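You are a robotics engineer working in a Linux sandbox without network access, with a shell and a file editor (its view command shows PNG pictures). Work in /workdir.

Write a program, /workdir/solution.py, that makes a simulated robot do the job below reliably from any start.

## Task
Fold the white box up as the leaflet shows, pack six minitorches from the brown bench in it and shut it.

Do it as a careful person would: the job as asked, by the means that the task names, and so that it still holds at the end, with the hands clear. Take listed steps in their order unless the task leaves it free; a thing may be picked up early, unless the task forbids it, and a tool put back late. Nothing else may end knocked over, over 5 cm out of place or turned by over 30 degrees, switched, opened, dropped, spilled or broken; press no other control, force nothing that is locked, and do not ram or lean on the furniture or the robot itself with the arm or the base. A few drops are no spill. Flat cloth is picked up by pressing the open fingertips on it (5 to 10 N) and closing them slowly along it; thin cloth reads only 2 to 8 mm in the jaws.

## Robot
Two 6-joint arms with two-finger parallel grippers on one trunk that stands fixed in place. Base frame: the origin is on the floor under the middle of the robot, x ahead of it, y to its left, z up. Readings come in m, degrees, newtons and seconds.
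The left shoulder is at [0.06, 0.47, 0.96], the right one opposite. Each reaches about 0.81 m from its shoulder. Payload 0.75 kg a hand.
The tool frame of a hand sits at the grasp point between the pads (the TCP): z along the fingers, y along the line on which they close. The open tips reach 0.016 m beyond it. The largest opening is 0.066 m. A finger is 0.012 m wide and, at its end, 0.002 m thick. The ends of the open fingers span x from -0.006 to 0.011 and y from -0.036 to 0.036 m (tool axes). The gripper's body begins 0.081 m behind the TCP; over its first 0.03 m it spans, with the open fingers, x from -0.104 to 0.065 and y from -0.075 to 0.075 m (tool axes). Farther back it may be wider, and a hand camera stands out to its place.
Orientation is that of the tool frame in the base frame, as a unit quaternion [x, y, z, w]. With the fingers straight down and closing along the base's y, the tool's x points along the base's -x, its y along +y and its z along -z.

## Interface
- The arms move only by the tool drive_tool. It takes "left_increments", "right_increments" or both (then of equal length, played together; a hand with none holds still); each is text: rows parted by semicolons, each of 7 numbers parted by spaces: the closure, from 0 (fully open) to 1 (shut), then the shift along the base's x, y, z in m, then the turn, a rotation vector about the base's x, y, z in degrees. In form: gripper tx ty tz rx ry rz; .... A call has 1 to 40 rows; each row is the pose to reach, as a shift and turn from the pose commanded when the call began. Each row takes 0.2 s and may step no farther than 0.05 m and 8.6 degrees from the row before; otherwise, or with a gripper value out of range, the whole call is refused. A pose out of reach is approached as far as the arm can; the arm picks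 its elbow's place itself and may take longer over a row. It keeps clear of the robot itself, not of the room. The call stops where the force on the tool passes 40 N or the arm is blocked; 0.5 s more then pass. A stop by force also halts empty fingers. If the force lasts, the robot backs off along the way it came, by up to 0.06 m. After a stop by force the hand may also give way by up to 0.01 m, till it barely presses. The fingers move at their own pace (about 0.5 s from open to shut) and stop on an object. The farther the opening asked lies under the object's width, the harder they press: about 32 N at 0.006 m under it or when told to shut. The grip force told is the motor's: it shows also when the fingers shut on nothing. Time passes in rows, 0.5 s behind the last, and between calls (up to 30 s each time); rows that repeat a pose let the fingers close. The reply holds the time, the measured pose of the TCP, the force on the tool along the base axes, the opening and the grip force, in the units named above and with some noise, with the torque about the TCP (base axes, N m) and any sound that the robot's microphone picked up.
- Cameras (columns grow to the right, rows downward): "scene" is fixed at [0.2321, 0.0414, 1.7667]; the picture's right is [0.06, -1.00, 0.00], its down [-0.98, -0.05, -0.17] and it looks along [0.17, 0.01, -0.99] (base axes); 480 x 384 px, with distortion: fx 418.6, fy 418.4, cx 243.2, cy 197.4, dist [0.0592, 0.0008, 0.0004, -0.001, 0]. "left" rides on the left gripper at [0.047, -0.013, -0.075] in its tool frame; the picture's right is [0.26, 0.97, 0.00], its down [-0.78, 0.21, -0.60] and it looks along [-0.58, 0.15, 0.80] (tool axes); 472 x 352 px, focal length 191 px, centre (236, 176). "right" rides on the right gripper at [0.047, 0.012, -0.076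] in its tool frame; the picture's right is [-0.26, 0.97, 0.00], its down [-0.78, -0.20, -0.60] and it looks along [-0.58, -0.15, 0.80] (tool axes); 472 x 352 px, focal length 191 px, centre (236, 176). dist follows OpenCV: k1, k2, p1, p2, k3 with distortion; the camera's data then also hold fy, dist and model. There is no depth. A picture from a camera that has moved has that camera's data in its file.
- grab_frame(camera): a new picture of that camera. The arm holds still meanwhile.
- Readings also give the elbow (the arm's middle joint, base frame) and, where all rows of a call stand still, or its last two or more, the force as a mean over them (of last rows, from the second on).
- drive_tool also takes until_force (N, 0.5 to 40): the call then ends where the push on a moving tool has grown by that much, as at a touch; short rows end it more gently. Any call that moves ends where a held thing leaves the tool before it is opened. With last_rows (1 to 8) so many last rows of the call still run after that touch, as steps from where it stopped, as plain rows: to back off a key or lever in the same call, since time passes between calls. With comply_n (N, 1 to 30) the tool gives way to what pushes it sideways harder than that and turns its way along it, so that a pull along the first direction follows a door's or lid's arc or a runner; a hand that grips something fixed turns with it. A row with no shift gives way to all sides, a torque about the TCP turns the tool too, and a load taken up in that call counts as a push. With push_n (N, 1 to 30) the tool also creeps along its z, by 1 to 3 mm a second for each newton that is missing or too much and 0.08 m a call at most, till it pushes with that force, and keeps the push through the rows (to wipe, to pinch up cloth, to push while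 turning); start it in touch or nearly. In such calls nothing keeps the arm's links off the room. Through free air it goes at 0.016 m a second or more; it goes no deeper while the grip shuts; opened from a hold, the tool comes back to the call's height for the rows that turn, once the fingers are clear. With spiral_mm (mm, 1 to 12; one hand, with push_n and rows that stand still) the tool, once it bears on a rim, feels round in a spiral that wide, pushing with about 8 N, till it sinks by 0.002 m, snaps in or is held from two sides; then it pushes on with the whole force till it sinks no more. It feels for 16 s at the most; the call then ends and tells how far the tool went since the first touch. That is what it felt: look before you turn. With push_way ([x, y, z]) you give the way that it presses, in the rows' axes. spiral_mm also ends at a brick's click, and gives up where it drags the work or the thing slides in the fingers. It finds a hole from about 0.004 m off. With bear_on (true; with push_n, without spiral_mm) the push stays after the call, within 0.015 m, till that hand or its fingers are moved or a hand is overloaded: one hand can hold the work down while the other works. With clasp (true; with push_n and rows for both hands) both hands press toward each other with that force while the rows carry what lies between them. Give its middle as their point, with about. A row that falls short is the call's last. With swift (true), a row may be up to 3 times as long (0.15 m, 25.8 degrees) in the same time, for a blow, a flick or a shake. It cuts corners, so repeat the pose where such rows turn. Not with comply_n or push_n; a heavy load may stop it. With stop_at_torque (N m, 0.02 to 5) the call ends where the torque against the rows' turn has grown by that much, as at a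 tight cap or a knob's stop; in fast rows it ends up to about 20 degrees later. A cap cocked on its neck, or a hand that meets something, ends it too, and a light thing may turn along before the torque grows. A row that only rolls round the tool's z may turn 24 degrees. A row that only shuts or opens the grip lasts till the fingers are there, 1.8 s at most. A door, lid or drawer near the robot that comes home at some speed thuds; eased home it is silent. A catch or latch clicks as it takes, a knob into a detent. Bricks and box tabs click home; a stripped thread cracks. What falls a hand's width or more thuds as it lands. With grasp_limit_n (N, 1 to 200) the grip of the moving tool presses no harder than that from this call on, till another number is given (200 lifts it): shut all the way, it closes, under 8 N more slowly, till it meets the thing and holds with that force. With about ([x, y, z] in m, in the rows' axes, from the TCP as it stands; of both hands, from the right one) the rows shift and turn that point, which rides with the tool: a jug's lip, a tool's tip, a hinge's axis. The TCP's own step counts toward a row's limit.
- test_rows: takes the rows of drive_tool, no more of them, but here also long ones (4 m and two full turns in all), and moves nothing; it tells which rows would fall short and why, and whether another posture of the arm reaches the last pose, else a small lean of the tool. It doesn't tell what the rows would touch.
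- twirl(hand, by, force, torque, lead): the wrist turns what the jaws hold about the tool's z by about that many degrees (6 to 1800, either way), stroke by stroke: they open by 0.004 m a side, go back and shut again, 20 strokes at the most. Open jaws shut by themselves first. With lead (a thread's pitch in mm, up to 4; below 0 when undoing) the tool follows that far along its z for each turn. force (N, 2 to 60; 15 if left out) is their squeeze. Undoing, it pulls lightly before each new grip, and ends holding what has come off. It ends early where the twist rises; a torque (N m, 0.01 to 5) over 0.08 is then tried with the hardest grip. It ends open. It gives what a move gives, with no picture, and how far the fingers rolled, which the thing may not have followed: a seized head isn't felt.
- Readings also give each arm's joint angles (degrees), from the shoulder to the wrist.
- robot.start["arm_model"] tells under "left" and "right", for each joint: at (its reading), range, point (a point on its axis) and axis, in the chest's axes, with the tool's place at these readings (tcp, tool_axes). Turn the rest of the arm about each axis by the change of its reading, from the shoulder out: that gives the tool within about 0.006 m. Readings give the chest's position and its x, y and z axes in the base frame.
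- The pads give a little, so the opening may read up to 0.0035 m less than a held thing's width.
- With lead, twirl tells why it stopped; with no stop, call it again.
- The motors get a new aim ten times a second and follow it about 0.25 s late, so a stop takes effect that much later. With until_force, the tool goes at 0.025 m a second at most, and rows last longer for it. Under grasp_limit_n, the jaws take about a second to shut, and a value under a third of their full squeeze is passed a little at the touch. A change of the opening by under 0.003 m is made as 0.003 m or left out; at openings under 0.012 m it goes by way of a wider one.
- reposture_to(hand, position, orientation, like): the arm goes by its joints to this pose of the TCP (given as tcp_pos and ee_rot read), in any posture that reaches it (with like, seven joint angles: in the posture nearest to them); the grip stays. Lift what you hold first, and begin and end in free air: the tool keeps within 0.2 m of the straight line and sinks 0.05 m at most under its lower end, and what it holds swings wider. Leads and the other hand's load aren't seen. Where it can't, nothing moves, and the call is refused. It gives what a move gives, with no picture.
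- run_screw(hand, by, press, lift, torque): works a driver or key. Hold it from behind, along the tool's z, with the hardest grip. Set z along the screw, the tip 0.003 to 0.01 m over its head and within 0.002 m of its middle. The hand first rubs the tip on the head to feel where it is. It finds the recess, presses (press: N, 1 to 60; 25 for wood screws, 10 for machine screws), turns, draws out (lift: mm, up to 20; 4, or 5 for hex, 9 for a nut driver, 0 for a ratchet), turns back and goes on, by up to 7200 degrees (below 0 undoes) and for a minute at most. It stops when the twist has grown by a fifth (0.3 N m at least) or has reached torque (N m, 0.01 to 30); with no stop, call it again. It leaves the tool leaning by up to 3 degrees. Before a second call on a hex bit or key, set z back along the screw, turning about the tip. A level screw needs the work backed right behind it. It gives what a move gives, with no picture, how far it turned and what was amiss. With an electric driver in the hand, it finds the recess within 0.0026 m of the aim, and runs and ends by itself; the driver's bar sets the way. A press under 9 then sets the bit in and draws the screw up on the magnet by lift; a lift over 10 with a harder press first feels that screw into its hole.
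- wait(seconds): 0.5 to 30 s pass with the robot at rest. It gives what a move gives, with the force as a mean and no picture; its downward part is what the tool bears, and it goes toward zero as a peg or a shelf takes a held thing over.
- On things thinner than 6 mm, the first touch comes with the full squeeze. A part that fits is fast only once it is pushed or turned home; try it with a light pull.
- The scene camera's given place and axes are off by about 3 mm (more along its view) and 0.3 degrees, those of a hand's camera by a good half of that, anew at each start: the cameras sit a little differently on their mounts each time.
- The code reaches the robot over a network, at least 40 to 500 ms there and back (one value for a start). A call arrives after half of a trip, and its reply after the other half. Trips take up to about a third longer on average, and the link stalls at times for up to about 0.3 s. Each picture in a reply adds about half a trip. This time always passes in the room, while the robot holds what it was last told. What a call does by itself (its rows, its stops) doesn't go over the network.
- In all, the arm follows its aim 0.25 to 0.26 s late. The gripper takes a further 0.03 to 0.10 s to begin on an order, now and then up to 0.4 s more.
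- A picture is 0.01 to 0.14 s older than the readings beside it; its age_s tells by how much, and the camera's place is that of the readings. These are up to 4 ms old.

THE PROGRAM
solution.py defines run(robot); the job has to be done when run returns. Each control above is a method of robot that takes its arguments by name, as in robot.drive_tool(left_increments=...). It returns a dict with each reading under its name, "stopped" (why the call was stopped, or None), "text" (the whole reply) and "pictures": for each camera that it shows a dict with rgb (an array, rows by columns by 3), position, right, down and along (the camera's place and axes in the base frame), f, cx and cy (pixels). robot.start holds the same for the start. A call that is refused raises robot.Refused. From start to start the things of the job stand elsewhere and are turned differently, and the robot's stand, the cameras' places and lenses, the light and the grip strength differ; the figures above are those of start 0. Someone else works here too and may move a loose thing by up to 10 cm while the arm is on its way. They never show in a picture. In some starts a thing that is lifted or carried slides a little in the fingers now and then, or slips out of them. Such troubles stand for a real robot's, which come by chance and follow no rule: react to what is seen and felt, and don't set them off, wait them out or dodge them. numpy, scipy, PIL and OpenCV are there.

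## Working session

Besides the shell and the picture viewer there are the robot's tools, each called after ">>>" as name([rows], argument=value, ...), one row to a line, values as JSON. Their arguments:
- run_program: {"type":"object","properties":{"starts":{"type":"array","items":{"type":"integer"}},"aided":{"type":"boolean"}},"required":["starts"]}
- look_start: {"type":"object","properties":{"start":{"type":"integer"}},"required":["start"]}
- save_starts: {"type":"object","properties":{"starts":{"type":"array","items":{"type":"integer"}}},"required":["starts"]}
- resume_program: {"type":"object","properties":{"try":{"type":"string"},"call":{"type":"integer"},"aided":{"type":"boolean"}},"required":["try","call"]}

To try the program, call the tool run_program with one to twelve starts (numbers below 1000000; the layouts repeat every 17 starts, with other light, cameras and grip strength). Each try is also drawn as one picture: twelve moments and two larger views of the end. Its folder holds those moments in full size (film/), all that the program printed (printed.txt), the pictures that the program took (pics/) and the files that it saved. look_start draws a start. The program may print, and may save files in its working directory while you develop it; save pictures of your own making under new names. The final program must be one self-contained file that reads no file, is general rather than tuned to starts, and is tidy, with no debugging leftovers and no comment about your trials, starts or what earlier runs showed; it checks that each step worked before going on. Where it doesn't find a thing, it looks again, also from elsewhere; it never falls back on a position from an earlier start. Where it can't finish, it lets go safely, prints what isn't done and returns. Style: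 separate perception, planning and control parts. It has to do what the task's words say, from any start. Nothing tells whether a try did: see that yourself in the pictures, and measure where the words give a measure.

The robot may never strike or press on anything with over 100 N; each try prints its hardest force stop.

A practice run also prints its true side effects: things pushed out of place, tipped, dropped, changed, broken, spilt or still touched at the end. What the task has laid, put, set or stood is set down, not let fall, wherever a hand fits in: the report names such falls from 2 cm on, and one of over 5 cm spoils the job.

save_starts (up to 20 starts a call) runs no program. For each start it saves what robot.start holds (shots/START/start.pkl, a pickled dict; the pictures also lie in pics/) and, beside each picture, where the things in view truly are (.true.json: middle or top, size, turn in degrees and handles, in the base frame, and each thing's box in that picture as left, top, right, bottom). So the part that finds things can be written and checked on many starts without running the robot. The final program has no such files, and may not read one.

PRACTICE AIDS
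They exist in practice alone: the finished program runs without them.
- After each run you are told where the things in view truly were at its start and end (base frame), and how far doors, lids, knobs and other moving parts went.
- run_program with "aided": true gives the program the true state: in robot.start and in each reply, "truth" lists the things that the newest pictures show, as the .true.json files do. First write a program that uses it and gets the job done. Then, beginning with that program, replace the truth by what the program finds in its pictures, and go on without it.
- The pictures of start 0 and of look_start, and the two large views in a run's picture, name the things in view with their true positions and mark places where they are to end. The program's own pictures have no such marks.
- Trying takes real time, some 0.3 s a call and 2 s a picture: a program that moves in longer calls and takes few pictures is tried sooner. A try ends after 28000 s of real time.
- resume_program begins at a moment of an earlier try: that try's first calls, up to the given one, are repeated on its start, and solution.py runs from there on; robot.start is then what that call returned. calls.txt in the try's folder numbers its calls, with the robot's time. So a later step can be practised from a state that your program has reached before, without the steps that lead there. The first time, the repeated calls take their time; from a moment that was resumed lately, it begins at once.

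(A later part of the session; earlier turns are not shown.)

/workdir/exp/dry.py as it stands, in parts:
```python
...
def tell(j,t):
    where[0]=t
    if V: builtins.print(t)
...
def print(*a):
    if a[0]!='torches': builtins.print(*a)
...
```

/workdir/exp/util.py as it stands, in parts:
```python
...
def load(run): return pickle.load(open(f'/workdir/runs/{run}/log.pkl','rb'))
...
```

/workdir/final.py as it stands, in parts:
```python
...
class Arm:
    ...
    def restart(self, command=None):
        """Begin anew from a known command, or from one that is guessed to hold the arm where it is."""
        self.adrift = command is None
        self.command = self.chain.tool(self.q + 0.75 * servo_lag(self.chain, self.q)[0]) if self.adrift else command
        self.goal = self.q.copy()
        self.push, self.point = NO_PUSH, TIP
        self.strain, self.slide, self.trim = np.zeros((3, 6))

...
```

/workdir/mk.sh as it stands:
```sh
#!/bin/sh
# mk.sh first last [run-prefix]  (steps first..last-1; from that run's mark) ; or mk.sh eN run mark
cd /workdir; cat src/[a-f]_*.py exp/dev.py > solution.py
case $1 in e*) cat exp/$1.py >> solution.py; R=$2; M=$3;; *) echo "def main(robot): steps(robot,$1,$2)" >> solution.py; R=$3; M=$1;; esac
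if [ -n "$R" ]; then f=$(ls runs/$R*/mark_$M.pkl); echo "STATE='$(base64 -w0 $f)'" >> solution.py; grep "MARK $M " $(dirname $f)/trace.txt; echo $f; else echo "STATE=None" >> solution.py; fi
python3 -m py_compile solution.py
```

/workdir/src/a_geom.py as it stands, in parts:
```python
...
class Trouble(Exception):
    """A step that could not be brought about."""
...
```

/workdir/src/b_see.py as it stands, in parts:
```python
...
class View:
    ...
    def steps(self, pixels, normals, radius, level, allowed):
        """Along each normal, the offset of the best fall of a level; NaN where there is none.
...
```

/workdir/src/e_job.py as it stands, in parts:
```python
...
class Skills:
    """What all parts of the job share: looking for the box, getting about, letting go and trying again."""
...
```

```bash
cd /workdir && sed -E 's/ (NBE|FBE|NFE|FFE|NS|FS|ridge|inner|front)[0-9]+(\/[0-9]+)?//g' $(ls -d runs/* | tail -1)/trace.txt | grep -v "took front" | cut -c1-150
```

```text
MARK 10 194
STEP 10 fold in the far wing 540s
  see#196 right ok 1.00 x3  d(-1 -1 0) back33/34 lid3
  see#199 left ok 0.92 x0  d(-1 0 -0) back34/34 lid3
#204 566s took far wing l[130 235 109] e[-1  1  2] g2.0/22 F-0 r[-10 -84  14] e[-2  1  0] g8.5/21 F12 | 334 121 741 y3 t0
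A mishap (fold in the far wing): injected slip.
  see#209 left ok 0.91 x10 [0.82, 0.83, 0.91, 0.89] d(-1 -1 -0) back34/35 lid4/1
  see#216 scene ok 0.86 x4  d(0 -1 -0) back33/35 lid3/1
  see#216 right ok 0.90 x1  d(0 -1 -0) back34/35 lid3/1
  see#216 left ok 0.87 x5  d(-0 -1 -0) back34/35 lid3/1 FW-2/0
  see#216 scene ok 0.72 x4  d(0 -1 -0) back33/35 lid3/1 FW91/0
  see#216 right ok 0.71 x1  d(0 -1 -0) back34/35 lid3/1 FW92/0
  see#216 left ok 0.69 x14  d(-0 -1 -0) back35/35 lid5/1 FW81/0
  see#216 scene ok 0.77 x10  d(0 -1 -0) back33/35 lid3/1 FW35/0
  see#216 right ok 0.82 x1  d(0 -1 -0) back34/35 lid3/1 FW34/0
  see#216 left ok 0.62 x4  d(0 -1 -0) back33/35 lid4/1 FW33/0
  see#216 scene ok 0.86 x12  d(0 -1 -0) back33/35 lid3/1
  see#216 right ok 0.90 x1  d(0 -1 -0) back34/35 lid3/1
  see#216 left ok 0.88 x5  d(0 -1 -0) back34/35 lid4/1
  see#216 scene ok 0.86 x4  d(0 -1 -0) back33/35 lid3/1
  see#216 right ok 0.90 x1  d(0 -1 -0) back34/35 lid3/1
  see#216 left ok 0.87 x5  d(-0 -1 -0) back34/35 lid3/1 FW-2/0
  see#216 scene ok 0.86 x12  d(0 -1 -0) back33/35 lid3/1
  see#216 right ok 0.90 x1  d(0 -1 -0) back34/35 lid3/1
  see#216 left ok 0.88 x5  d(0 -1 -0) back34/35 lid4/1
  see#218 right ok 1.00 x0  d(0 -1 -0) back34/35 lid4
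  see#221 left ok 0.88 x0  d(-0 -1 -0) back34/35 lid3
#226 634s took far wing l[129 235 110] e[-1  1  2] g2.0/22 F0 r[ -9 -83  15] e[0 0 1] g8.5/22 F12 | 335 121 741 y3 t0
A mishap (fold in the far wing): injected slip.
  see#232 left ok 0.95 x18 [0.95, 0.97, 0.97, 0.97] d(0 -1 -0) back35/37 lid5/1 FW53/38
  see#239 scene ok 0.87 x4  d(0 -1 -0) back34/37 lid3/1 FW39/38
  see#239 right ok 0.90 x1  d(0 -1 -0) back35/37 lid4/1 FW39/38
  see#239 left ok 0.97 x0  d(0 -1 -0) back35/37 lid4/1 FW39/38
  see#239 scene ok 0.72 x2  d(0 -1 -0) back34/37 lid4/1 FW83/38
  see#239 right ok 0.71 x16  d(0 -0 -0) back34/37 lid5/1 FW67/38
  see#239 left ok 0.92 x6  d(0 -0 -0) back34/37 lid7/1 FW59/38
  see#239 scene ok 0.87 x5  d(0 -1 -0) back34/37 lid3/1 FW40/38
  see#239 right ok 0.90 x1  d(0 -1 -0) back35/37 lid4/1 FW39/38
  see#239 left ok 0.97 x0  d(0 -1 -0) back35/37 lid4/1 FW39/38
  see#239 scene ok 0.87 x2  d(0 -1 -0) back34/37 lid3/1 FW39/38
  see#239 right ok 0.91 x1  d(0 -1 -0) back35/37 lid4/1 FW39/38
  see#239 left ok 0.97 x0  d(0 -1 -0) back35/37 lid4/1 FW39/38
  see#239 scene ok 0.76 x2  d(0 -1 -0) back35/37 lid3/1 FW-5/38
  see#239 right ok 0.81 x1  d(0 -1 -0) back35/37 lid3/1 FW-7/38
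  see#239 left ok 0.79 x12  d(0 -1 -0) back36/37 lid6/1
  see#239 scene ok 0.87 x2  d(0 -1 -0) back34/37 lid3/1 FW39/38
  see#239 right ok 0.91 x1  d(0 -1 -0) back35/37 lid4/1 FW39/38
  see#239 left ok 0.97 x0  d(0 -1 -0) back35/37 lid4/1 FW39/38
  see#241 left ok 0.91 x2  d(0 -1 -0) back35/37 lid4 FW39/38
#242 684s took far side l[102   2  14] e[1 2 1] g2.0/22 F3 | 316 124 742 y1 t0 back37 FW38
  see#246 left ok 0.90 x4  d(-0 -2 0) back35/36 lid3/1 FW39/38
  see#248 right ok 1.00 x1  d(0 -1 0) back35/36 lid3 FW39
  see#251 left ok 0.84 x1  d(-2 0 0) back34/36 lid3 FW39
#254 715s took far wing l[123 221 128] e[0 1 1] g2.0/22 F3 r[ -8 -85  15] e[-1 -2  1] g8.5/22 F13 | 334 119 741 y2 t0 FW38
#255 724s bent l[ 68 228 118] e[2 1 0] g3.2/22 F2 r[ -8 -85  15] e[-1 -2  1] g8.7/22 F12 | 335 119 742 y2 t0 flap-11 FW154
  see#262 left ok 0.91 x1  d(-1 -0 -0) back33/34 lid3/1 FW88/88
MARK 11 262
STEP 11 fold in the near wing 742s
  see#264 right ok 1.00 x3  d(-1 -1 -0) back32/34 lid3 FW88
  see#267 left ok 0.87 x1  d(0 -0 0) back32/34 lid3 flap2 FW87
#272 766s took near wing l[-129  237  103] e[ 1  0 -1] g2.0/22 F0 r[-12 -83  14] e[0 1 0] g8.5/22 F13 | 336 121 741 y-16 t0
A mishap (fold in the near wing): injected slip.
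  see#278 left ok 0.89 x8 [0.71, 0.88, 0.89, 0.87] d(-1 -1 -0) back34/37 lid4/1 NW16/15 FW87/88
  see#285 scene ok 0.93 x2  d(-0 -1 -0) back34/37 lid4/1 NW15/15 FW87/88
  see#285 right ok 0.91 x2  d(-0 -1 -0) back35/37 lid4/1 NW15/15 FW87/88
  see#285 left ok 0.87 x1  d(-0 -1 -0) back35/37 lid4/1 NW16/15 FW87/88
  see#285 scene ok 0.79 x2  d(-0 -1 -0) back34/37 lid4/1 NW90/15 FW87/88
  see#285 right ok 0.76 x6  d(-0 -1 -0) back35/37 lid4/1 NW69/15 FW87/88
  see#285 left ok 0.72 x36  d(-0 -1 -0) back36/37 lid3/1 NW38/15 FW88/88
  see#285 scene ok 0.93 x18  d(-0 -1 -0) back34/37 lid4/1 NW18/15 FW87/88
  see#285 right ok 0.91 x2  d(-0 -1 -0) back35/37 lid4/1 NW17/15 FW87/88
  see#285 left ok 0.87 x1  d(-0 -1 -0) back35/37 lid4/1 NW17/15 FW87/88
  see#285 scene ok 0.93 x4  d(-0 -1 -0) back34/37 lid4/1 NW16/15 FW87/88
  see#285 right ok 0.90 x2  d(-0 -1 -0) back35/37 lid4/1 NW15/15 FW87/88
  see#285 left ok 0.87 x1  d(-0 -1 -0) back35/37 lid4/1 NW16/15 FW87/88
  see#285 scene ok 0.93 x4  d(-0 -1 -0) back34/37 lid4/1 NW14/15 FW87/88
  see#285 right ok 0.91 x2  d(-0 -1 -0) back35/37 lid4/1 NW14/15 FW87/88
  see#285 left ok 0.87 x1  d(-0 -1 -0) back35/37 lid4/1 NW15/15 FW87/88
  see#285 scene ok 0.93 x4  d(-0 -1 -0) back34/37 lid4/1 NW14/15 FW87/88
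  see#285 right ok 0.91 x2  d(-0 -1 -0) back35/37 lid4/1 NW14/15 FW87/88
  see#285 left ok 0.87 x1  d(-0 -1 -0) back35/37 lid4/1 NW15/15 FW87/88
  see#287 left ok 0.67 x0  d(-0 -1 -0) back35/37 lid4 NW15 FW87/88
#288 814s took far side l[101 -35  16] e[0 0 3] g2.0/22 F1 | 345 121 742 y-15 t0 back37
  see#292 left ok 0.90 x3  d(-1 -0 -0) back35/37 lid4/1 NW17/15 FW88/88
  see#294 right ok 1.00 x0  d(-1 -0 -0) back35/37 lid4 NW17 FW88
  see#297 left ok 0.97 x1  d(0 -0 -0) back35/36 lid3 NW18 FW88
#302 845s took near wing l[-128  228  120] e[1 2 1] g2.0/22 F1 r[-11 -83  15] e[0 0 1] g8.5/22 F12 | 334 121 741 y-13 t0 NW17
#304 855s bent l[-67 229 118] e[-1  3  0] g3.1/22 F2 r[-11 -84  15] e[0 0 1] g8.5/21 F14 | 335 121 741 y-13 t0 NW156 flap-15
  see#311 left ok 0.88 x0  d(-1 -1 -0) back34/35 lid3/2 NW91/90 FW88/88
MARK 12 311
STEP 12 fold in the flap 873s
  see#313 right ok 1.00 x0  d(-1 -1 -0) back34/35 lid3 flap2 NW91 FW88
  see#316 left ok 0.78 x0  d(-1 -1 -0) back34/35 lid3 flap2 NW91 FW88
#321 897s took flap l[  2 267 136] e[ 2 -1  0] g2.0/22 F4 r[ -9 -83  14] e[ 1 -1  0] g8.5/22 F13 | 336 120 741 y0 t0 FW88
A mishap (fold in the flap): injected slip.
  see#326 left ok 0.81 x26 [0.81, 0.82, 0.8, 0.85] d(-2 -0 -0) back35/35 lid3/2 flap18/1 NW91/90 FW89/88
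  see#333 scene ok 0.74 x10  d(-1 -1 -0) back34/35 lid3/2 flap4/1 NW90/90 FW88/88
  see#333 right ok 0.87 x1  d(-1 -1 -0) back34/35 lid3/2 flap4/1 NW91/90 FW88/88
  see#333 left ok 0.87 x2  d(-1 -1 -0) back34/35 lid3/2 flap4/1 NW91/90 FW88/88
  see#333 scene BAD 0.55 x7  d(-2 -0 -0) back35/35 lid3/2 flap69/1 NW91/90 FW89/88
  see#333 right ok 0.84 x4  d(-1 -0 -0) back35/35 lid3/2 flap57/1 NW91/90 FW88/88
  see#333 left ok 0.72 x2  d(-1 -0 -0) back35/35 lid3/2 flap56/1 NW91/90 FW88/88
  see#333 scene BAD 0.57 x8  d(-2 -0 -0) back35/35 lid3/2 flap45/1 NW91/90 FW89/88
  see#333 right ok 0.84 x4  d(-1 -0 -0) back34/35 lid2/2 flap47/1 NW91/90 FW88/88
  see#333 left ok 0.84 x21  d(-1 -0 -0) back35/35 flap21/1 NW91/90 FW87/88
  see#333 scene ok 0.73 x11  d(-1 -1 -0) back34/35 lid2/2 flap5/1 NW90/90 FW88/88
  see#333 right ok 0.87 x1  d(-1 -1 -0) back34/35 lid3/2 flap5/1 NW91/90 FW88/88
  see#333 left ok 0.86 x2  d(-1 -1 -0) back34/35 lid3/2 flap5/1 NW91/90 FW88/88
  see#333 scene ok 0.73 x7  d(-1 -1 -0) back34/35 lid3/2 NW90/90 FW89/88
  see#333 right ok 0.87 x1  d(-1 -1 -0) back34/35 lid3/2 NW91/90 FW88/88
  see#333 left ok 0.88 x2  d(-1 -1 -0) back34/35 lid3/2 NW91/90 FW88/88
  see#333 scene ok 0.73 x7  d(-1 -1 -0) back34/35 lid3/2 NW90/90 FW89/88
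  see#333 right ok 0.87 x1  d(-1 -1 -0) back34/35 lid3/2 NW91/90 FW88/88
  see#333 left ok 0.88 x2  d(-1 -1 -0) back34/35 lid3/2 NW91/90 FW88/88
  see#335 right ok 1.00 x0  d(-1 -1 -0) back34/35 lid3 NW91 FW88
  see#338 left ok 0.85 x0  d(0 -1 -0) back34/35 lid3 NW91 FW88
#342 957s took flap l[ -2 267 136] e[-2  0  0] g2.0/22 F1 r[-11 -83  15] e[0 1 1] g8.5/22 F13 | 336 121 741 y0 t0 FW88
A mishap (fold in the flap): injected slip.
  see#348 left ok 0.70 x14 [0.7, 0.72, 0.73, 0.75] d(-1 -1 -1) back34/37 lid4/2 flap32/30 NW91/90 FW88/88
  see#355 scene ok 0.72 x5  d(-0 -1 -1) back34/37 lid4/2 flap34/30 NW91/90 FW89/88
  see#355 right ok 0.85 x3  d(-0 -1 -0) back35/37 lid5/2 flap32/30 NW92/90 FW89/88
  see#355 left ok 0.71 x3  d(-0 -1 -0) back34/37 lid5/2 flap30/30 NW92/90 FW89/88
  see#355 scene ok 0.69 x6  d(-0 -1 -1) back32/37 flap68/30 NW91/90 FW87/88
  see#355 right ok 0.87 x25  d(0 -1 -0) back36/37 lid3/2 flap41/30 NW93/90 FW88/88
  see#355 left ok 0.72 x6  d(-0 -1 -0) back34/37 lid4/2 flap31/30 NW93/90 FW88/88
  see#355 scene ok 0.70 x5  d(-0 -1 -1) back34/37 lid4/2 flap36/30 NW91/90 FW89/88
  see#355 right ok 0.82 x4  d(-0 -1 -0) back35/37 lid5/2 flap34/30 NW93/90 FW89/88
  see#355 left ok 0.70 x3  d(-0 -1 -0) back34/37 lid5/2 flap30/30 NW93/90 FW89/88
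  see#355 scene ok 0.72 x6  d(-0 -1 -1) back34/37 lid4/2 flap33/30 NW91/90 FW89/88
  see#355 right ok 0.85 x3  d(-0 -1 -0) back35/37 lid5/2 flap31/30 NW93/90 FW89/88
  see#355 left ok 0.71 x2  d(-0 -1 -0) back34/37 lid5/2 flap30/30 NW93/90 FW89/88
  see#355 scene BAD 0.50 x4  d(-1 -1 -1) back34/37 lid4/2 NW91/90 FW88/88
  see#355 right ok 0.81 x8  d(-0 -1 -1) back35/37 lid5/2 flap11/30 NW93/90 FW90/88
  see#355 left ok 0.72 x7  d(-0 -1 -1) back33/37 lid5/2 flap29/30 NW92/90 FW88/88
  see#355 scene ok 0.72 x6  d(-0 -1 -1) back34/37 lid4/2 flap33/30 NW91/90 FW89/88
  see#355 right ok 0.85 x3  d(-0 -1 -0) back35/37 lid5/2 flap31/30 NW93/90 FW89/88
  see#355 left ok 0.71 x2  d(-0 -1 -0) back34/37 lid5/2 flap30/30 NW93/90 FW89/88
  see#357 right ok 1.00 x1  d(-0 -1 -0) back34/37 lid5 flap30 NW93 FW89
  see#360 left ok 0.74 x1  d(-1 -1 -1) back33/36 lid5 flap31 NW93 FW88
#365 1019s took flap l[ -1 261 140] e[-1  0  0] g2.0/22 F1 r[ -9 -83  14] e[ 2 -4  0] g8.5/22 F13 | 338 117 741 y0 t0 flap32 FW88
#366 1026s bent l[ -1 244 127] e[-1 -2 -1] g2.0/22 F2 r[ -9 -83  14] e[ 2 -4  0] g8.5/22 F12 | 337 117 742 y0 t0 NW90 lid3 flap123 FW88
  see#373 left ok 0.78 x1  d(-0 -1 -0) back31/35 lid5/2 flap71/69 NW93/89 FW88/88
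MARK end 373
The end
```

```bash
cd /workdir && python3 - <<'E'
import json
T={}
for K in range(17):
    t=[t for t in json.load(open(f'/workdir/shots/{K}/pics/000_scene.true.json'))['things'] if t['name']=='white box'][0]
    T[K]=(*t['centre'][:2],t['yaw'])
open('exp/e82.py','w').write('LAY=%r\n'%T+'''
PLAN={5:[(1,'stroke'),(8,'swept'),(14,'horn')],6:[(1,'closed'),(8,'dithered'),(14,'up')],7:[(2,'held'),(8,'astride'),(14,'behind')],
8:[(3,'bent'),(8,'pinched'),(14,'low')],9:[(7,'lifted'),(8,'home'),(14,'pushed')],10:[(7,'raised'),(8,'NOCLICK'),(14,'in')],
11:[(7,'creased'),(9,'tipped'),(14,'pressed')],12:[(1,'overbent'),(9,'up'),(13,'carried')]}
NOW=[0]; TODO=[]
_mark=mark
def mark(rig,name):
    NOW[0]=int(name) if name.isdigit() else 99; _mark(rig,name)
def tell2(job,tag):
    tell(job,tag)
    if (NOW[0],'NOCLICK') in TODO and tag=='pressed': TODO.remove((NOW[0],'NOCLICK')); job.rig.clicks=0
    if (NOW[0],tag) in TODO:
        TODO.remove((NOW[0],tag))
        for a in job.rig.arms.values(): a.restart(a.command)
        raise Trouble('injected at '+tag)
Skills.tell=tell2
def main(robot):
    b=robot.tbox; K=min(LAY,key=lambda k:np.hypot(LAY[k][0]-b['centre'][0],LAY[k][1]-b['centre'][1])+0.002*abs(LAY[k][2]-b['yaw']))
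    TODO.extend(PLAN[K]); print('!',K,TODO); steps(robot,0,99)
''')
E
./mk.sh e82
```

```text
(no output)
```

>>> run_program(starts=[5,6,7,8,9,10,11,12], aided=true)

```text
start 5: the program ran to its end; ended at 1221 s after 435 calls; force stops 0; side effects: none; picture: runs/079_start5/film.png
truly, at the start (base frame, m): white box middle [0.492, 0.245, 0.741], turned -20.0 degrees; minitorch middle [0.541, 0.003, 0.749], turned 2.0 degrees; white box inside top [0.493, 0.246, 0.743], turned -20.0 degrees; minitorch middle [0.641, -0.084, 0.749], turned 27.0 degrees; minitorch middle [0.382, -0.16, 0.749], turned 14.0 degrees; minitorch middle [0.535, -0.083, 0.749], turned 31.0 degrees; minitorch middle [0.493, -0.17, 0.749], turned -2.0 degrees; minitorch middle [0.373, -0.078, 0.749], turned -11.0 degrees; white box left front ear middle [0.336, 0.182, 0.741], turned to -0.0 degrees (shut 90.0, open 0.0); white box inner wall middle [0.436, 0.09, 0.741], turned to -0.0 degrees (shut 90.0, open 0.0); white box wall top middle [0.445, 0.115, 0.741], turned to -0.0 degrees (shut 90.0, open 0.0); white box front wall middle [0.454, 0.141, 0.741], turned to -0.0 degrees (shut 90.0, open 0.0); white box left side middle [0.374, 0.288, 0.741], turned to 0.0 degrees (shut 90.0, open 0.0)
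truly, at the end (base frame, m): white box middle [0.338, 0.118, 0.741], turned 1.0 degrees; white box inside top [0.338, 0.12, 0.743], turned 1.0 degrees; white box back wall middle [0.337, 0.205, 0.766], turned to 87.6 degrees (shut 90.0, open 0.0)
truly, parts that move: white box left front ear turns from 90 (shut) to 0 (open) degrees: -0 at the start, -0.3 to 140 on the way, 89.6 at the end; white box inner wall turns from 90 (shut) to 0 (open) degrees: -0 at the start, -0 to 108.9 on the way, 92.4 at the end; white box wall top turns from 90 (shut) to 0 (open) degrees: -0 at the start, -0.2 to 98.1 on the way, 86.7 at the end; white box front wall turns from 90 (shut) to 0 (open) degrees: -0 at the start, -0.6 to 91.7 on the way, 89.4 at the end; white box left side turns from 90 (shut) to 0 (open) degrees: 0 at the start, 0 to 116.2 on the way, 89.5 at the end; white box left back ear turns from 90 (shut) to 0 (open) degrees: 0 at the start, 0 to 160.2 on the way, 91.1 at the end; white box left lid wing turns from 90 (shut) to 0 (open) degrees: 0 at the start, 0 to 153.7 on the way, 88.5 at the end; white box lid turns from 90 (shut) to 0 (open) degrees: 0 at the start, -4.2 to 92.9 on the way, 92.9 at the end
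! 5 [(1, 'stroke'), (8, 'swept'), (14, 'horn')]
A mishap (fold up the side walls): injected at stroke.
A mishap (roll the inner wall in): injected at swept.
A mishap (shut the box): injected at horn.
The end

start 6: the program ran to its end; ended at 1376 s after 516 calls; force stops 0; side effects: none; picture: runs/079_start6/film.png
truly, at the start (base frame, m): white box middle [0.413, 0.16, 0.741], turned 14.0 degrees; minitorch middle [0.306, -0.113, 0.749], turned 7.0 degrees; white box inside top [0.413, 0.162, 0.743], turned 14.0 degrees; minitorch middle [0.457, -0.189, 0.749], turned -4.0 degrees; minitorch middle [0.467, -0.099, 0.749], turned -6.0 degrees; minitorch middle [0.567, -0.158, 0.749], turned 15.0 degrees; minitorch middle [0.607, -0.085, 0.749], turned 6.0 degrees; minitorch middle [0.346, -0.174, 0.749], turned 18.0 degrees; white box left side middle [0.291, 0.13, 0.741], turned to 0.0 degrees (shut 90.0, open 0.0); white box left front ear middle [0.318, 0.021, 0.741], turned to -0.0 degrees (shut 90.0, open 0.0); white box inner wall middle [0.453, 0.0, 0.741], turned to -0.0 degrees (shut 90.0, open 0.0); white box wall top middle [0.446, 0.026, 0.741], turned to -0.0 degrees (shut 90.0, open 0.0); white box left back ear middle [0.265, 0.237, 0.741], turned to 0.0 degrees (shut 90.0, open 0.0); white box front wall middle [0.44, 0.052, 0.741], turned to -0.0 degrees (shut 90.0, open 0.0); white box back wall middle [0.386, 0.268, 0.741], turned to -0.0 degrees (shut 90.0, open 0.0); white box left lid wing middle [0.248, 0.345, 0.741], turned to 0.0 degrees (shut 90.0, open 0.0)
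truly, at the end (base frame, m): white box middle [0.332, 0.114, 0.741], turned 1.0 degrees; white box inside top [0.331, 0.116, 0.743], turned 1.0 degrees; white box back wall middle [0.33, 0.202, 0.766], turned to 87.5 degrees (shut 90.0, open 0.0); black plug middle [0.492, 0.73, 0.746], turned -90.0 degrees
truly, parts that move: white box left side turns from 90 (shut) to 0 (open) degrees: 0 at the start, 0 to 120.8 on the way, 89.5 at the end; white box left front ear turns from 90 (shut) to 0 (open) degrees: -0 at the start, -0 to 139.7 on the way, 89.6 at the end; white box inner wall turns from 90 (shut) to 0 (open) degrees: -0 at the start, -0 to 109.1 on the way, 93.1 at the end; white box wall top turns from 90 (shut) to 0 (open) degrees: -0 at the start, -0.2 to 98 on the way, 86 at the end; white box left back ear turns from 90 (shut) to 0 (open) degrees: 0 at the start, 0 to 160 on the way, 90.6 at the end; white box front wall turns from 90 (shut) to 0 (open) degrees: -0 at the start, -0.5 to 91.7 on the way, 89.4 at the end; white box back wall turns from 90 (shut) to 0 (open) degrees: -0 at the start, -0.4 to 90.5 on the way, 87.5 at the end; white box left lid wing turns from 90 (shut) to 0 (open) degrees: 0 at the start, 0 to 154.4 on the way, 88.6 at the end
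! 6 [(1, 'closed'), (8, 'dithered'), (14, 'up')]
A mishap (fold up the side walls): injected at closed.
A mishap (roll the inner wall in): injected at dithered.
! not seen
A mishap (shut the box): injected at up.
A mishap (shut the box): the box is not seen where it was.
The end

start 7: the program ran to its end; ended at 1427 s after 502 calls; force stops 0; side effects: none; picture: runs/079_start7/film.png
truly, at the start (base frame, m): white box middle [0.4, 0.202, 0.741], turned -13.0 degrees; minitorch middle [0.35, -0.117, 0.749], turned 9.0 degrees; white box inside top [0.4, 0.203, 0.743], turned -13.0 degrees; minitorch middle [0.563, -0.014, 0.749], turned 2.0 degrees; minitorch middle [0.567, -0.07, 0.749], turned 5.0 degrees; minitorch middle [0.319, -0.021, 0.749], turned 3.0 degrees; minitorch middle [0.436, -0.062, 0.749], turned 3.0 degrees; minitorch middle [0.468, -0.15, 0.749], turned 1.0 degrees; white box front wall middle [0.375, 0.094, 0.741], turned to -0.0 degrees (shut 90.0, open 0.0); white box wall top middle [0.369, 0.067, 0.741], turned to -0.0 degrees (shut 90.0, open 0.0); white box left front ear middle [0.253, 0.12, 0.741], turned to -0.0 degrees (shut 90.0, open 0.0); white box inner wall middle [0.363, 0.041, 0.741], turned to -0.0 degrees (shut 90.0, open 0.0); white box left side middle [0.277, 0.23, 0.741], turned to 0.0 degrees (shut 90.0, open 0.0); white box right front ear middle [0.498, 0.064, 0.741], turned to -0.0 degrees (shut 90.0, open 0.0); white box right side middle [0.523, 0.174, 0.741], turned to 0.0 degrees (shut 90.0, open 0.0); white box back wall middle [0.425, 0.31, 0.741], turned to -0.0 degrees (shut 90.0, open 0.0)
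truly, at the end (base frame, m): white box middle [0.339, 0.12, 0.741], turned 0.0 degrees; white box inside top [0.339, 0.121, 0.743], turned 0.0 degrees; white box back wall middle [0.338, 0.207, 0.766], turned to 87.4 degrees (shut 90.0, open 0.0)
truly, parts that move: white box front wall turns from 90 (shut) to 0 (open) degrees: -0 at the start, -0.9 to 91.6 on the way, 89.4 at the end; white box wall top turns from 90 (shut) to 0 (open) degrees: -0 at the start, -0.2 to 96.8 on the way, 86.7 at the end; white box left front ear turns from 90 (shut) to 0 (open) degrees: -0 at the start, -0.3 to 139.7 on the way, 89.6 at the end; white box inner wall turns from 90 (shut) to 0 (open) degrees: -0 at the start, -0 to 109.3 on the way, 92.4 at the end; white box left side turns from 90 (shut) to 0 (open) degrees: 0 at the start, 0 to 116.9 on the way, 89.5 at the end; white box right front ear turns from 90 (shut) to 0 (open) degrees: -0 at the start, -0.3 to 139.8 on the way, 89.6 at the end; white box right side turns from 90 (shut) to 0 (open) degrees: 0 at the start, 0 to 124.8 on the way, 89.5 at the end; white box back wall turns from 90 (shut) to 0 (open) degrees: -0 at the start, -0.4 to 90.6 on the way, 87.4 at the end
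! 7 [(2, 'held'), (8, 'astride'), (14, 'behind')]
A mishap (fold in the far back ear): injected at held.
A mishap (roll the inner wall in): injected at astride.
A mishap (shut the box): injected at behind.
A mishap (shut the box): the box is not seen where it was.
The end

start 8: the program ran to its end; ended at 720 s after 249 calls; force stops 0; side effects: sample box on the floor; picture: runs/079_start8/film.png
truly, at the start (base frame, m): white box middle [0.447, 0.112, 0.741], turned 9.0 degrees; minitorch middle [0.315, -0.227, 0.749], turned -3.0 degrees; white box inside top [0.447, 0.113, 0.743], turned 9.0 degrees; minitorch middle [0.605, -0.206, 0.749], turned -24.0 degrees; minitorch middle [0.589, -0.129, 0.749], turned -2.0 degrees; minitorch middle [0.439, -0.246, 0.749], turned 16.0 degrees; minitorch middle [0.467, -0.144, 0.749], turned -22.0 degrees; minitorch middle [0.323, -0.162, 0.749], turned 8.0 degrees; white box left side middle [0.323, 0.091, 0.741], turned to 0.0 degrees (shut 90.0, open 0.0); white box left front ear middle [0.342, -0.02, 0.741], turned to -0.0 degrees (shut 90.0, open 0.0); white box left back ear middle [0.305, 0.2, 0.741], turned to 0.0 degrees (shut 90.0, open 0.0); white box front wall middle [0.465, 0.002, 0.741], turned to -0.0 degrees (shut 90.0, open 0.0); white box wall top middle [0.47, -0.025, 0.741], turned to -0.0 degrees (shut 90.0, open 0.0); white box back wall middle [0.429, 0.221, 0.741], turned to -0.0 degrees (shut 90.0, open 0.0); white box inner wall middle [0.474, -0.051, 0.741], turned to -0.0 degrees (shut 90.0, open 0.0); white box left lid wing middle [0.297, 0.31, 0.741], turned to 0.0 degrees (shut 90.0, open 0.0)
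truly, at the end (base frame, m): white box middle [0.341, 0.651, 0.002], turned -180.0 degrees; minitorch middle [0.315, -0.227, 0.749], turned -3.0 degrees; minitorch middle [0.605, -0.206, 0.749], turned -24.0 degrees; minitorch middle [0.589, -0.129, 0.749], turned -2.0 degrees; minitorch middle [0.439, -0.246, 0.749], turned 16.0 degrees; minitorch middle [0.467, -0.144, 0.749], turned -22.0 degrees; minitorch middle [0.323, -0.162, 0.749], turned 8.0 degrees; black plug middle [0.492, 0.68, 0.746], turned -90.0 degrees
truly, parts that move: white box left side turns from 90 (shut) to 0 (open) degrees: 0 at the start, 0 to 116.7 on the way, 77.4 at the end; white box left front ear turns from 90 (shut) to 0 (open) degrees: -0 at the start, -0.3 to 139.8 on the way, 81.4 at the end; white box left back ear turns from 90 (shut) to 0 (open) degrees: 0 at the start, 0 to 159.9 on the way, 90.3 at the end; white box front wall turns from 90 (shut) to 0 (open) degrees: -0 at the start, -1.7 to 91.6 on the way, 56.4 at the end; white box wall top turns from 90 (shut) to 0 (open) degrees: -0 at the start, -0.2 to 97.8 on the way, 46 at the end; white box back wall turns from 90 (shut) to 0 (open) degrees: -0 at the start, -0.4 to 1.4 on the way, 0.2 at the end; white box inner wall turns from 90 (shut) to 0 (open) degrees: -0 at the start, -0 to 114 on the way, 55.7 at the end; white box left lid wing turns from 90 (shut) to 0 (open) degrees: 0 at the start, 0 to 0.5 on the way, 0.5 at the end
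! 8 [(3, 'bent'), (8, 'pinched'), (14, 'low')]
A mishap (fold in the far front ear): injected at bent.
A mishap (roll the inner wall in): injected at pinched.
A mishap (roll the inner wall in): a move was cut short (stopped in row 1 (right hand): the arm was blocked; the commanded pose is now the measured one).
TROUBLE the box is not to be seen

start 9: the program ran to its end; ended at 1639 s after 606 calls; force stops 0; side effects: none; picture: runs/079_start9/film.png
truly, at the start (base frame, m): white box middle [0.363, 0.215, 0.741], turned 1.0 degrees; minitorch middle [0.407, -0.172, 0.749], turned 22.0 degrees; white box inside top [0.363, 0.217, 0.743], turned 1.0 degrees; minitorch middle [0.414, -0.083, 0.749], turned 14.0 degrees; minitorch middle [0.29, -0.018, 0.749], turned 13.0 degrees; minitorch middle [0.515, -0.169, 0.749], turned 2.0 degrees; minitorch middle [0.303, -0.121, 0.749], turned -11.0 degrees; minitorch middle [0.53, -0.027, 0.749], turned 30.0 degrees; white box front wall middle [0.365, 0.104, 0.741], turned to -0.0 degrees (shut 90.0, open 0.0); white box wall top middle [0.365, 0.077, 0.741], turned to -0.0 degrees (shut 90.0, open 0.0); white box inner wall middle [0.365, 0.05, 0.741], turned to -0.0 degrees (shut 90.0, open 0.0); white box left front ear middle [0.239, 0.101, 0.741], turned to -0.0 degrees (shut 90.0, open 0.0); white box left side middle [0.237, 0.213, 0.741], turned to 0.0 degrees (shut 90.0, open 0.0); white box right front ear middle [0.49, 0.104, 0.741], turned to -0.0 degrees (shut 90.0, open 0.0); white box right side middle [0.489, 0.217, 0.741], turned to 0.0 degrees (shut 90.0, open 0.0); white box back wall middle [0.361, 0.326, 0.741], turned to -0.0 degrees (shut 90.0, open 0.0)
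truly, at the end (base frame, m): white box middle [0.351, 0.02, 0.741], turned 3.0 degrees; white box inside top [0.351, 0.022, 0.743], turned 3.0 degrees; black plug middle [0.442, 0.73, 0.746], turned -90.0 degrees
truly, parts that move: white box front wall turns from 90 (shut) to 0 (open) degrees: -0 at the start, -1.3 to 91.6 on the way, 89.4 at the end; white box wall top turns from 90 (shut) to 0 (open) degrees: -0 at the start, -0.2 to 96.6 on the way, 85.4 at the end; white box inner wall turns from 90 (shut) to 0 (open) degrees: -0 at the start, -0 to 109.2 on the way, 93.7 at the end; white box left front ear turns from 90 (shut) to 0 (open) degrees: -0 at the start, -0 to 140.2 on the way, 89.6 at the end; white box left side turns from 90 (shut) to 0 (open) degrees: 0 at the start, 0 to 116.9 on the way, 88.9 at the end; white box right front ear turns from 90 (shut) to 0 (open) degrees: -0 at the start, -0.6 to 140.3 on the way, 89.6 at the end; white box right side turns from 90 (shut) to 0 (open) degrees: 0 at the start, 0 to 117.4 on the way, 88.9 at the end; white box back wall turns from 90 (shut) to 0 (open) degrees: -0 at the start, -1.4 to 91.3 on the way, 86.9 at the end
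! 9 [(7, 'lifted'), (8, 'home'), (14, 'pushed')]
A mishap (fold up the front wall): injected at lifted.
A mishap (roll the inner wall in): injected at home.
A mishap (pack six torches): the right hand cannot reach [ 0.5 -0.   0.8].
A mishap (pack six torches): the right hand cannot reach [ 0.5 -0.   0.8].
A mishap (pack six torches): the right hand cannot reach [ 0.5 -0.   0.8].
A mishap (pack six torches): the right hand cannot reach [ 0.5 -0.   0.8].
A mishap (pack six torches): the right hand cannot reach [ 0.5 -0.   0.8].
A mishap (shut the box): injected at pushed.
Not yet done: shut the box.
Not yet done: shut the box.
The end

start 10: the program ran to its end; ended at 1310 s after 477 calls; force stops 0; side effects: none; picture: runs/079_start10/film.png
truly, at the start (base frame, m): white box middle [0.441, 0.169, 0.741], turned -2.0 degrees; minitorch middle [0.594, -0.131, 0.749], turned -19.0 degrees; white box inside top [0.441, 0.17, 0.743], turned -2.0 degrees; minitorch middle [0.325, -0.145, 0.749], turned 14.0 degrees; minitorch middle [0.563, -0.066, 0.749], turned -7.0 degrees; minitorch middle [0.319, -0.052, 0.749], turned 4.0 degrees; minitorch middle [0.415, -0.06, 0.749], turned -1.0 degrees; minitorch middle [0.456, -0.12, 0.749], turned 10.0 degrees; white box left front ear middle [0.311, 0.061, 0.741], turned to -0.0 degrees (shut 90.0, open 0.0); white box left side middle [0.316, 0.174, 0.741], turned to 0.0 degrees (shut 90.0, open 0.0); white box front wall middle [0.437, 0.058, 0.741], turned to -0.0 degrees (shut 90.0, open 0.0); white box wall top middle [0.436, 0.031, 0.741], turned to -0.0 degrees (shut 90.0, open 0.0); white box inner wall middle [0.435, 0.004, 0.741], turned to -0.0 degrees (shut 90.0, open 0.0); white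 box left back ear middle [0.32, 0.284, 0.741], turned to 0.0 degrees (shut 90.0, open 0.0); white box back wall middle [0.446, 0.279, 0.741], turned to -0.0 degrees (shut 90.0, open 0.0); white box right front ear middle [0.562, 0.051, 0.741], turned to -0.0 degrees (shut 90.0, open 0.0)
truly, at the end (base frame, m): white box middle [0.344, 0.125, 0.741], turned -1.0 degrees; white box inside top [0.344, 0.127, 0.743], turned -1.0 degrees; white box back wall middle [0.345, 0.213, 0.766], turned to 87.4 degrees (shut 90.0, open 0.0)
truly, parts that move: white box left front ear turns from 90 (shut) to 0 (open) degrees: -0 at the start, -0.4 to 139.7 on the way, 89.6 at the end; white box left side turns from 90 (shut) to 0 (open) degrees: 0 at the start, 0 to 116.1 on the way, 89.5 at the end; white box front wall turns from 90 (shut) to 0 (open) degrees: -0 at the start, -1.8 to 91.6 on the way, 89.4 at the end; white box wall top turns from 90 (shut) to 0 (open) degrees: -0 at the start, -0.2 to 96.6 on the way, 86.3 at the end; white box inner wall turns from 90 (shut) to 0 (open) degrees: -0 at the start, -0 to 109.5 on the way, 92.8 at the end; white box left back ear turns from 90 (shut) to 0 (open) degrees: 0 at the start, 0 to 160.9 on the way, 89.7 at the end; white box back wall turns from 90 (shut) to 0 (open) degrees: -0 at the start, -0.8 to 90.6 on the way, 87.4 at the end; white box right front ear turns from 90 (shut) to 0 (open) degrees: -0 at the start, -0.1 to 140.5 on the way, 89.6 at the end
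! 10 [(7, 'raised'), (8, 'NOCLICK'), (14, 'in')]
A mishap (fold up the front wall): injected at raised.
Not yet done: roll the inner wall in.
A mishap (shut the box): injected at in.
The end

start 11: the program ran to its end; ended at 1230 s after 468 calls; force stops 0; side effects: none; picture: runs/079_start11/film.png
truly, at the start (base frame, m): white box middle [0.45, 0.154, 0.741], turned 29.0 degrees; minitorch middle [0.326, -0.194, 0.749], turned 17.0 degrees; white box inside top [0.449, 0.155, 0.743], turned 29.0 degrees; minitorch middle [0.612, -0.125, 0.749], turned 14.0 degrees; minitorch middle [0.458, -0.099, 0.749], turned -7.0 degrees; minitorch middle [0.347, -0.081, 0.749], turned -14.0 degrees; minitorch middle [0.539, -0.238, 0.749], turned 18.0 degrees; minitorch middle [0.42, -0.189, 0.749], turned -1.0 degrees; white box left side middle [0.339, 0.094, 0.741], turned to 0.0 degrees (shut 90.0, open 0.0); white box left front ear middle [0.393, -0.005, 0.742], turned to -0.0 degrees (shut 90.0, open 0.0); white box left back ear middle [0.287, 0.191, 0.742], turned to 0.0 degrees (shut 90.0, open 0.0); white box front wall middle [0.503, 0.057, 0.742], turned to -0.0 degrees (shut 90.0, open 0.0); white box back wall middle [0.397, 0.251, 0.741], turned to 0.0 degrees (shut 90.0, open 0.0); white box wall top middle [0.516, 0.033, 0.742], turned to -0.0 degrees (shut 90.0, open 0.0); white box left lid wing middle [0.243, 0.291, 0.741], turned to 0.0 degrees (shut 90.0, open 0.0); white box inner wall middle [0.529, 0.009, 0.742], turned to -0.0 degrees (shut 90.0, open 0.0)
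truly, at the end (base frame, m): white box middle [0.333, 0.117, 0.741], turned 0.0 degrees; white box inside top [0.333, 0.119, 0.743], turned 0.0 degrees; black plug middle [0.492, 0.68, 0.746], turned -90.0 degrees; white box back wall middle [0.333, 0.205, 0.766], turned to 87.9 degrees (shut 90.0, open 0.0)
truly, parts that move: white box left side turns from 90 (shut) to 0 (open) degrees: 0 at the start, 0 to 117.6 on the way, 89.6 at the end; white box left front ear turns from 90 (shut) to 0 (open) degrees: -0 at the start, -0.1 to 140.1 on the way, 89.6 at the end; white box left back ear turns from 90 (shut) to 0 (open) degrees: 0 at the start, -0.2 to 159.6 on the way, 90 at the end; white box front wall turns from 90 (shut) to 0 (open) degrees: -0 at the start, -0.2 to 91.6 on the way, 89.4 at the end; white box back wall turns from 90 (shut) to 0 (open) degrees: 0 at the start, -0.3 to 90.6 on the way, 87.9 at the end; white box wall top turns from 90 (shut) to 0 (open) degrees: -0 at the start, -0.2 to 96.5 on the way, 86.1 at the end; white box left lid wing turns from 90 (shut) to 0 (open) degrees: 0 at the start, 0 to 157.6 on the way, 89.4 at the end; white box inner wall turns from 90 (shut) to 0 (open) degrees: -0 at the start, -0 to 108.6 on the way, 93 at the end
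! 11 [(7, 'creased'), (9, 'tipped'), (14, 'pressed')]
A mishap (fold up the front wall): injected at creased.
A mishap (raise the back wall and the lid): injected at tipped.
A mishap (shut the box): injected at pressed.
The end

start 12: the program ran to its end; ended at 673 s after 258 calls; force stops 0; side effects: none; picture: runs/079_start12/film.png
truly, at the start (base frame, m): white box middle [0.415, 0.083, 0.741], turned -16.0 degrees; minitorch middle [0.431, -0.276, 0.749], turned -9.0 degrees; white box inside top [0.415, 0.084, 0.743], turned -16.0 degrees; minitorch middle [0.624, -0.267, 0.749], turned -19.0 degrees; minitorch middle [0.582, -0.098, 0.749], turned -10.0 degrees; minitorch middle [0.359, -0.198, 0.749], turned 4.0 degrees; minitorch middle [0.334, -0.263, 0.749], turned -19.0 degrees; minitorch middle [0.461, -0.193, 0.749], turned 4.0 degrees; white box front wall middle [0.384, -0.024, 0.741], turned to -0.0 degrees (shut 90.0, open 0.0); white box wall top middle [0.376, -0.05, 0.741], turned to -0.0 degrees (shut 90.0, open 0.0); white box left front ear middle [0.263, 0.01, 0.741], turned to -0.0 degrees (shut 90.0, open 0.0); white box inner wall middle [0.368, -0.076, 0.741], turned to -0.0 degrees (shut 90.0, open 0.0); white box left side middle [0.294, 0.118, 0.741], turned to 0.0 degrees (shut 90.0, open 0.0); white box right front ear middle [0.504, -0.061, 0.741], turned to -0.0 degrees (shut 90.0, open 0.0); white box right side middle [0.536, 0.047, 0.741], turned to 0.0 degrees (shut 90.0, open 0.0); white box back wall middle [0.446, 0.189, 0.741], turned to -0.0 degrees (shut 90.0, open 0.0)
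truly, at the end (base frame, m): white box middle [0.334, -0.049, 0.741], turned -1.0 degrees; minitorch middle [0.431, -0.276, 0.749], turned -9.0 degrees; white box inside top [0.334, -0.048, 0.743], turned -1.0 degrees; minitorch middle [0.617, -0.11, 0.749], turned -20.0 degrees; minitorch middle [0.359, -0.198, 0.749], turned 4.0 degrees; minitorch middle [0.334, -0.263, 0.749], turned -19.0 degrees; minitorch middle [0.461, -0.193, 0.749], turned 4.0 degrees; white box lid flap middle [0.337, 0.215, 0.889], turned to 1.4 degrees (shut 90.0, open 0.0); white box lid middle [0.336, 0.138, 0.824], turned to 2.2 degrees (shut 90.0, open 0.0); white box left lid wing middle [0.22, 0.141, 0.826], turned to 0.9 degrees (shut 90.0, open 0.0); white box right lid wing middle [0.452, 0.139, 0.826], turned to 0.3 degrees (shut 90.0, open 0.0); white box back wall middle [0.335, 0.056, 0.756], turned to 37.9 degrees (shut 90.0, open 0.0); white box left back ear middle [0.26, 0.035, 0.766], turned to 90.5 degrees (shut 90.0, open 0.0); white box right back ear middle [0.41, 0.032, 0.766], turned to 91.2 degrees (shut 90.0, open 0.0); white box left side middle [0.232, -0.048, 0.766], turned to 89.1 degrees (shut 90.0, open 0.0); white box right side middle [0.436, -0.051, 0.766], turned to 89.1 degrees (shut 90.0, open 0.0)
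truly, parts that move: white box front wall turns from 90 (shut) to 0 (open) degrees: -0 at the start, -0.6 to 91.6 on the way, 89.4 at the end; white box wall top turns from 90 (shut) to 0 (open) degrees: -0 at the start, -0.2 to 97.6 on the way, 87.8 at the end; white box left front ear turns from 90 (shut) to 0 (open) degrees: -0 at the start, -0.5 to 139.5 on the way, 89.6 at the end; white box inner wall turns from 90 (shut) to 0 (open) degrees: -0 at the start, -0 to 109.3 on the way, 91.3 at the end; white box left side turns from 90 (shut) to 0 (open) degrees: 0 at the start, 0 to 116 on the way, 89.1 at the end; white box right front ear turns from 90 (shut) to 0 (open) degrees: -0 at the start, -0 to 139.6 on the way, 89.6 at the end; white box right side turns from 90 (shut) to 0 (open) degrees: 0 at the start, 0 to 121.5 on the way, 89.1 at the end; white box back wall turns from 90 (shut) to 0 (open) degrees: -0 at the start, -0.6 to 37.9 on the way, 37.9 at the end
! 12 [(1, 'overbent'), (9, 'up'), (13, 'carried')]
A mishap (fold up the side walls): injected at overbent.
A mishap (raise the back wall and the lid): injected at up.
A mishap (raise the back wall and the lid): the left hand finds no way to its work.
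A mishap (raise the back wall and the lid): the left hand finds no way to its work.
A mishap (raise the back wall and the lid): the left hand finds no way to its work.
A mishap (raise the back wall and the lid): the left hand finds no way to its work.
A mishap (raise the back wall and the lid): the left hand finds no way to its work.
TROUBLE it did not work in 6 tries
```

```bash
cd /workdir; python3 exp/chk.py 079_ | cut -c1-60
```

```text
s/079_start10 in 6 bw87 l93 lf87 llw89 rlw90 ['A mishap (fol
s/079_start11 in 6 bw88 l94 lf86 llw89 rlw89 ['A mishap (fol
s/079_start12 in 0 bw38 l2 lf1 llw1 rlw0 ['A mishap (fold up
ns/079_start5 in 6 bw88 l93 lf87 llw88 rlw89 ['A mishap (fol
ns/079_start6 in 6 bw88 l93 lf87 llw89 rlw88 ['A mishap (fol
ns/079_start7 in 6 bw87 l92 lf87 llw89 rlw90 ['A mishap (fol
ns/079_start8 in 0 bw0 l-0 lf0 llw0 rlw1 ['A mishap (fold in
ns/079_start9 in 6 bw87 l88 lf90 llw90 rlw90 ['A mishap (fol
```

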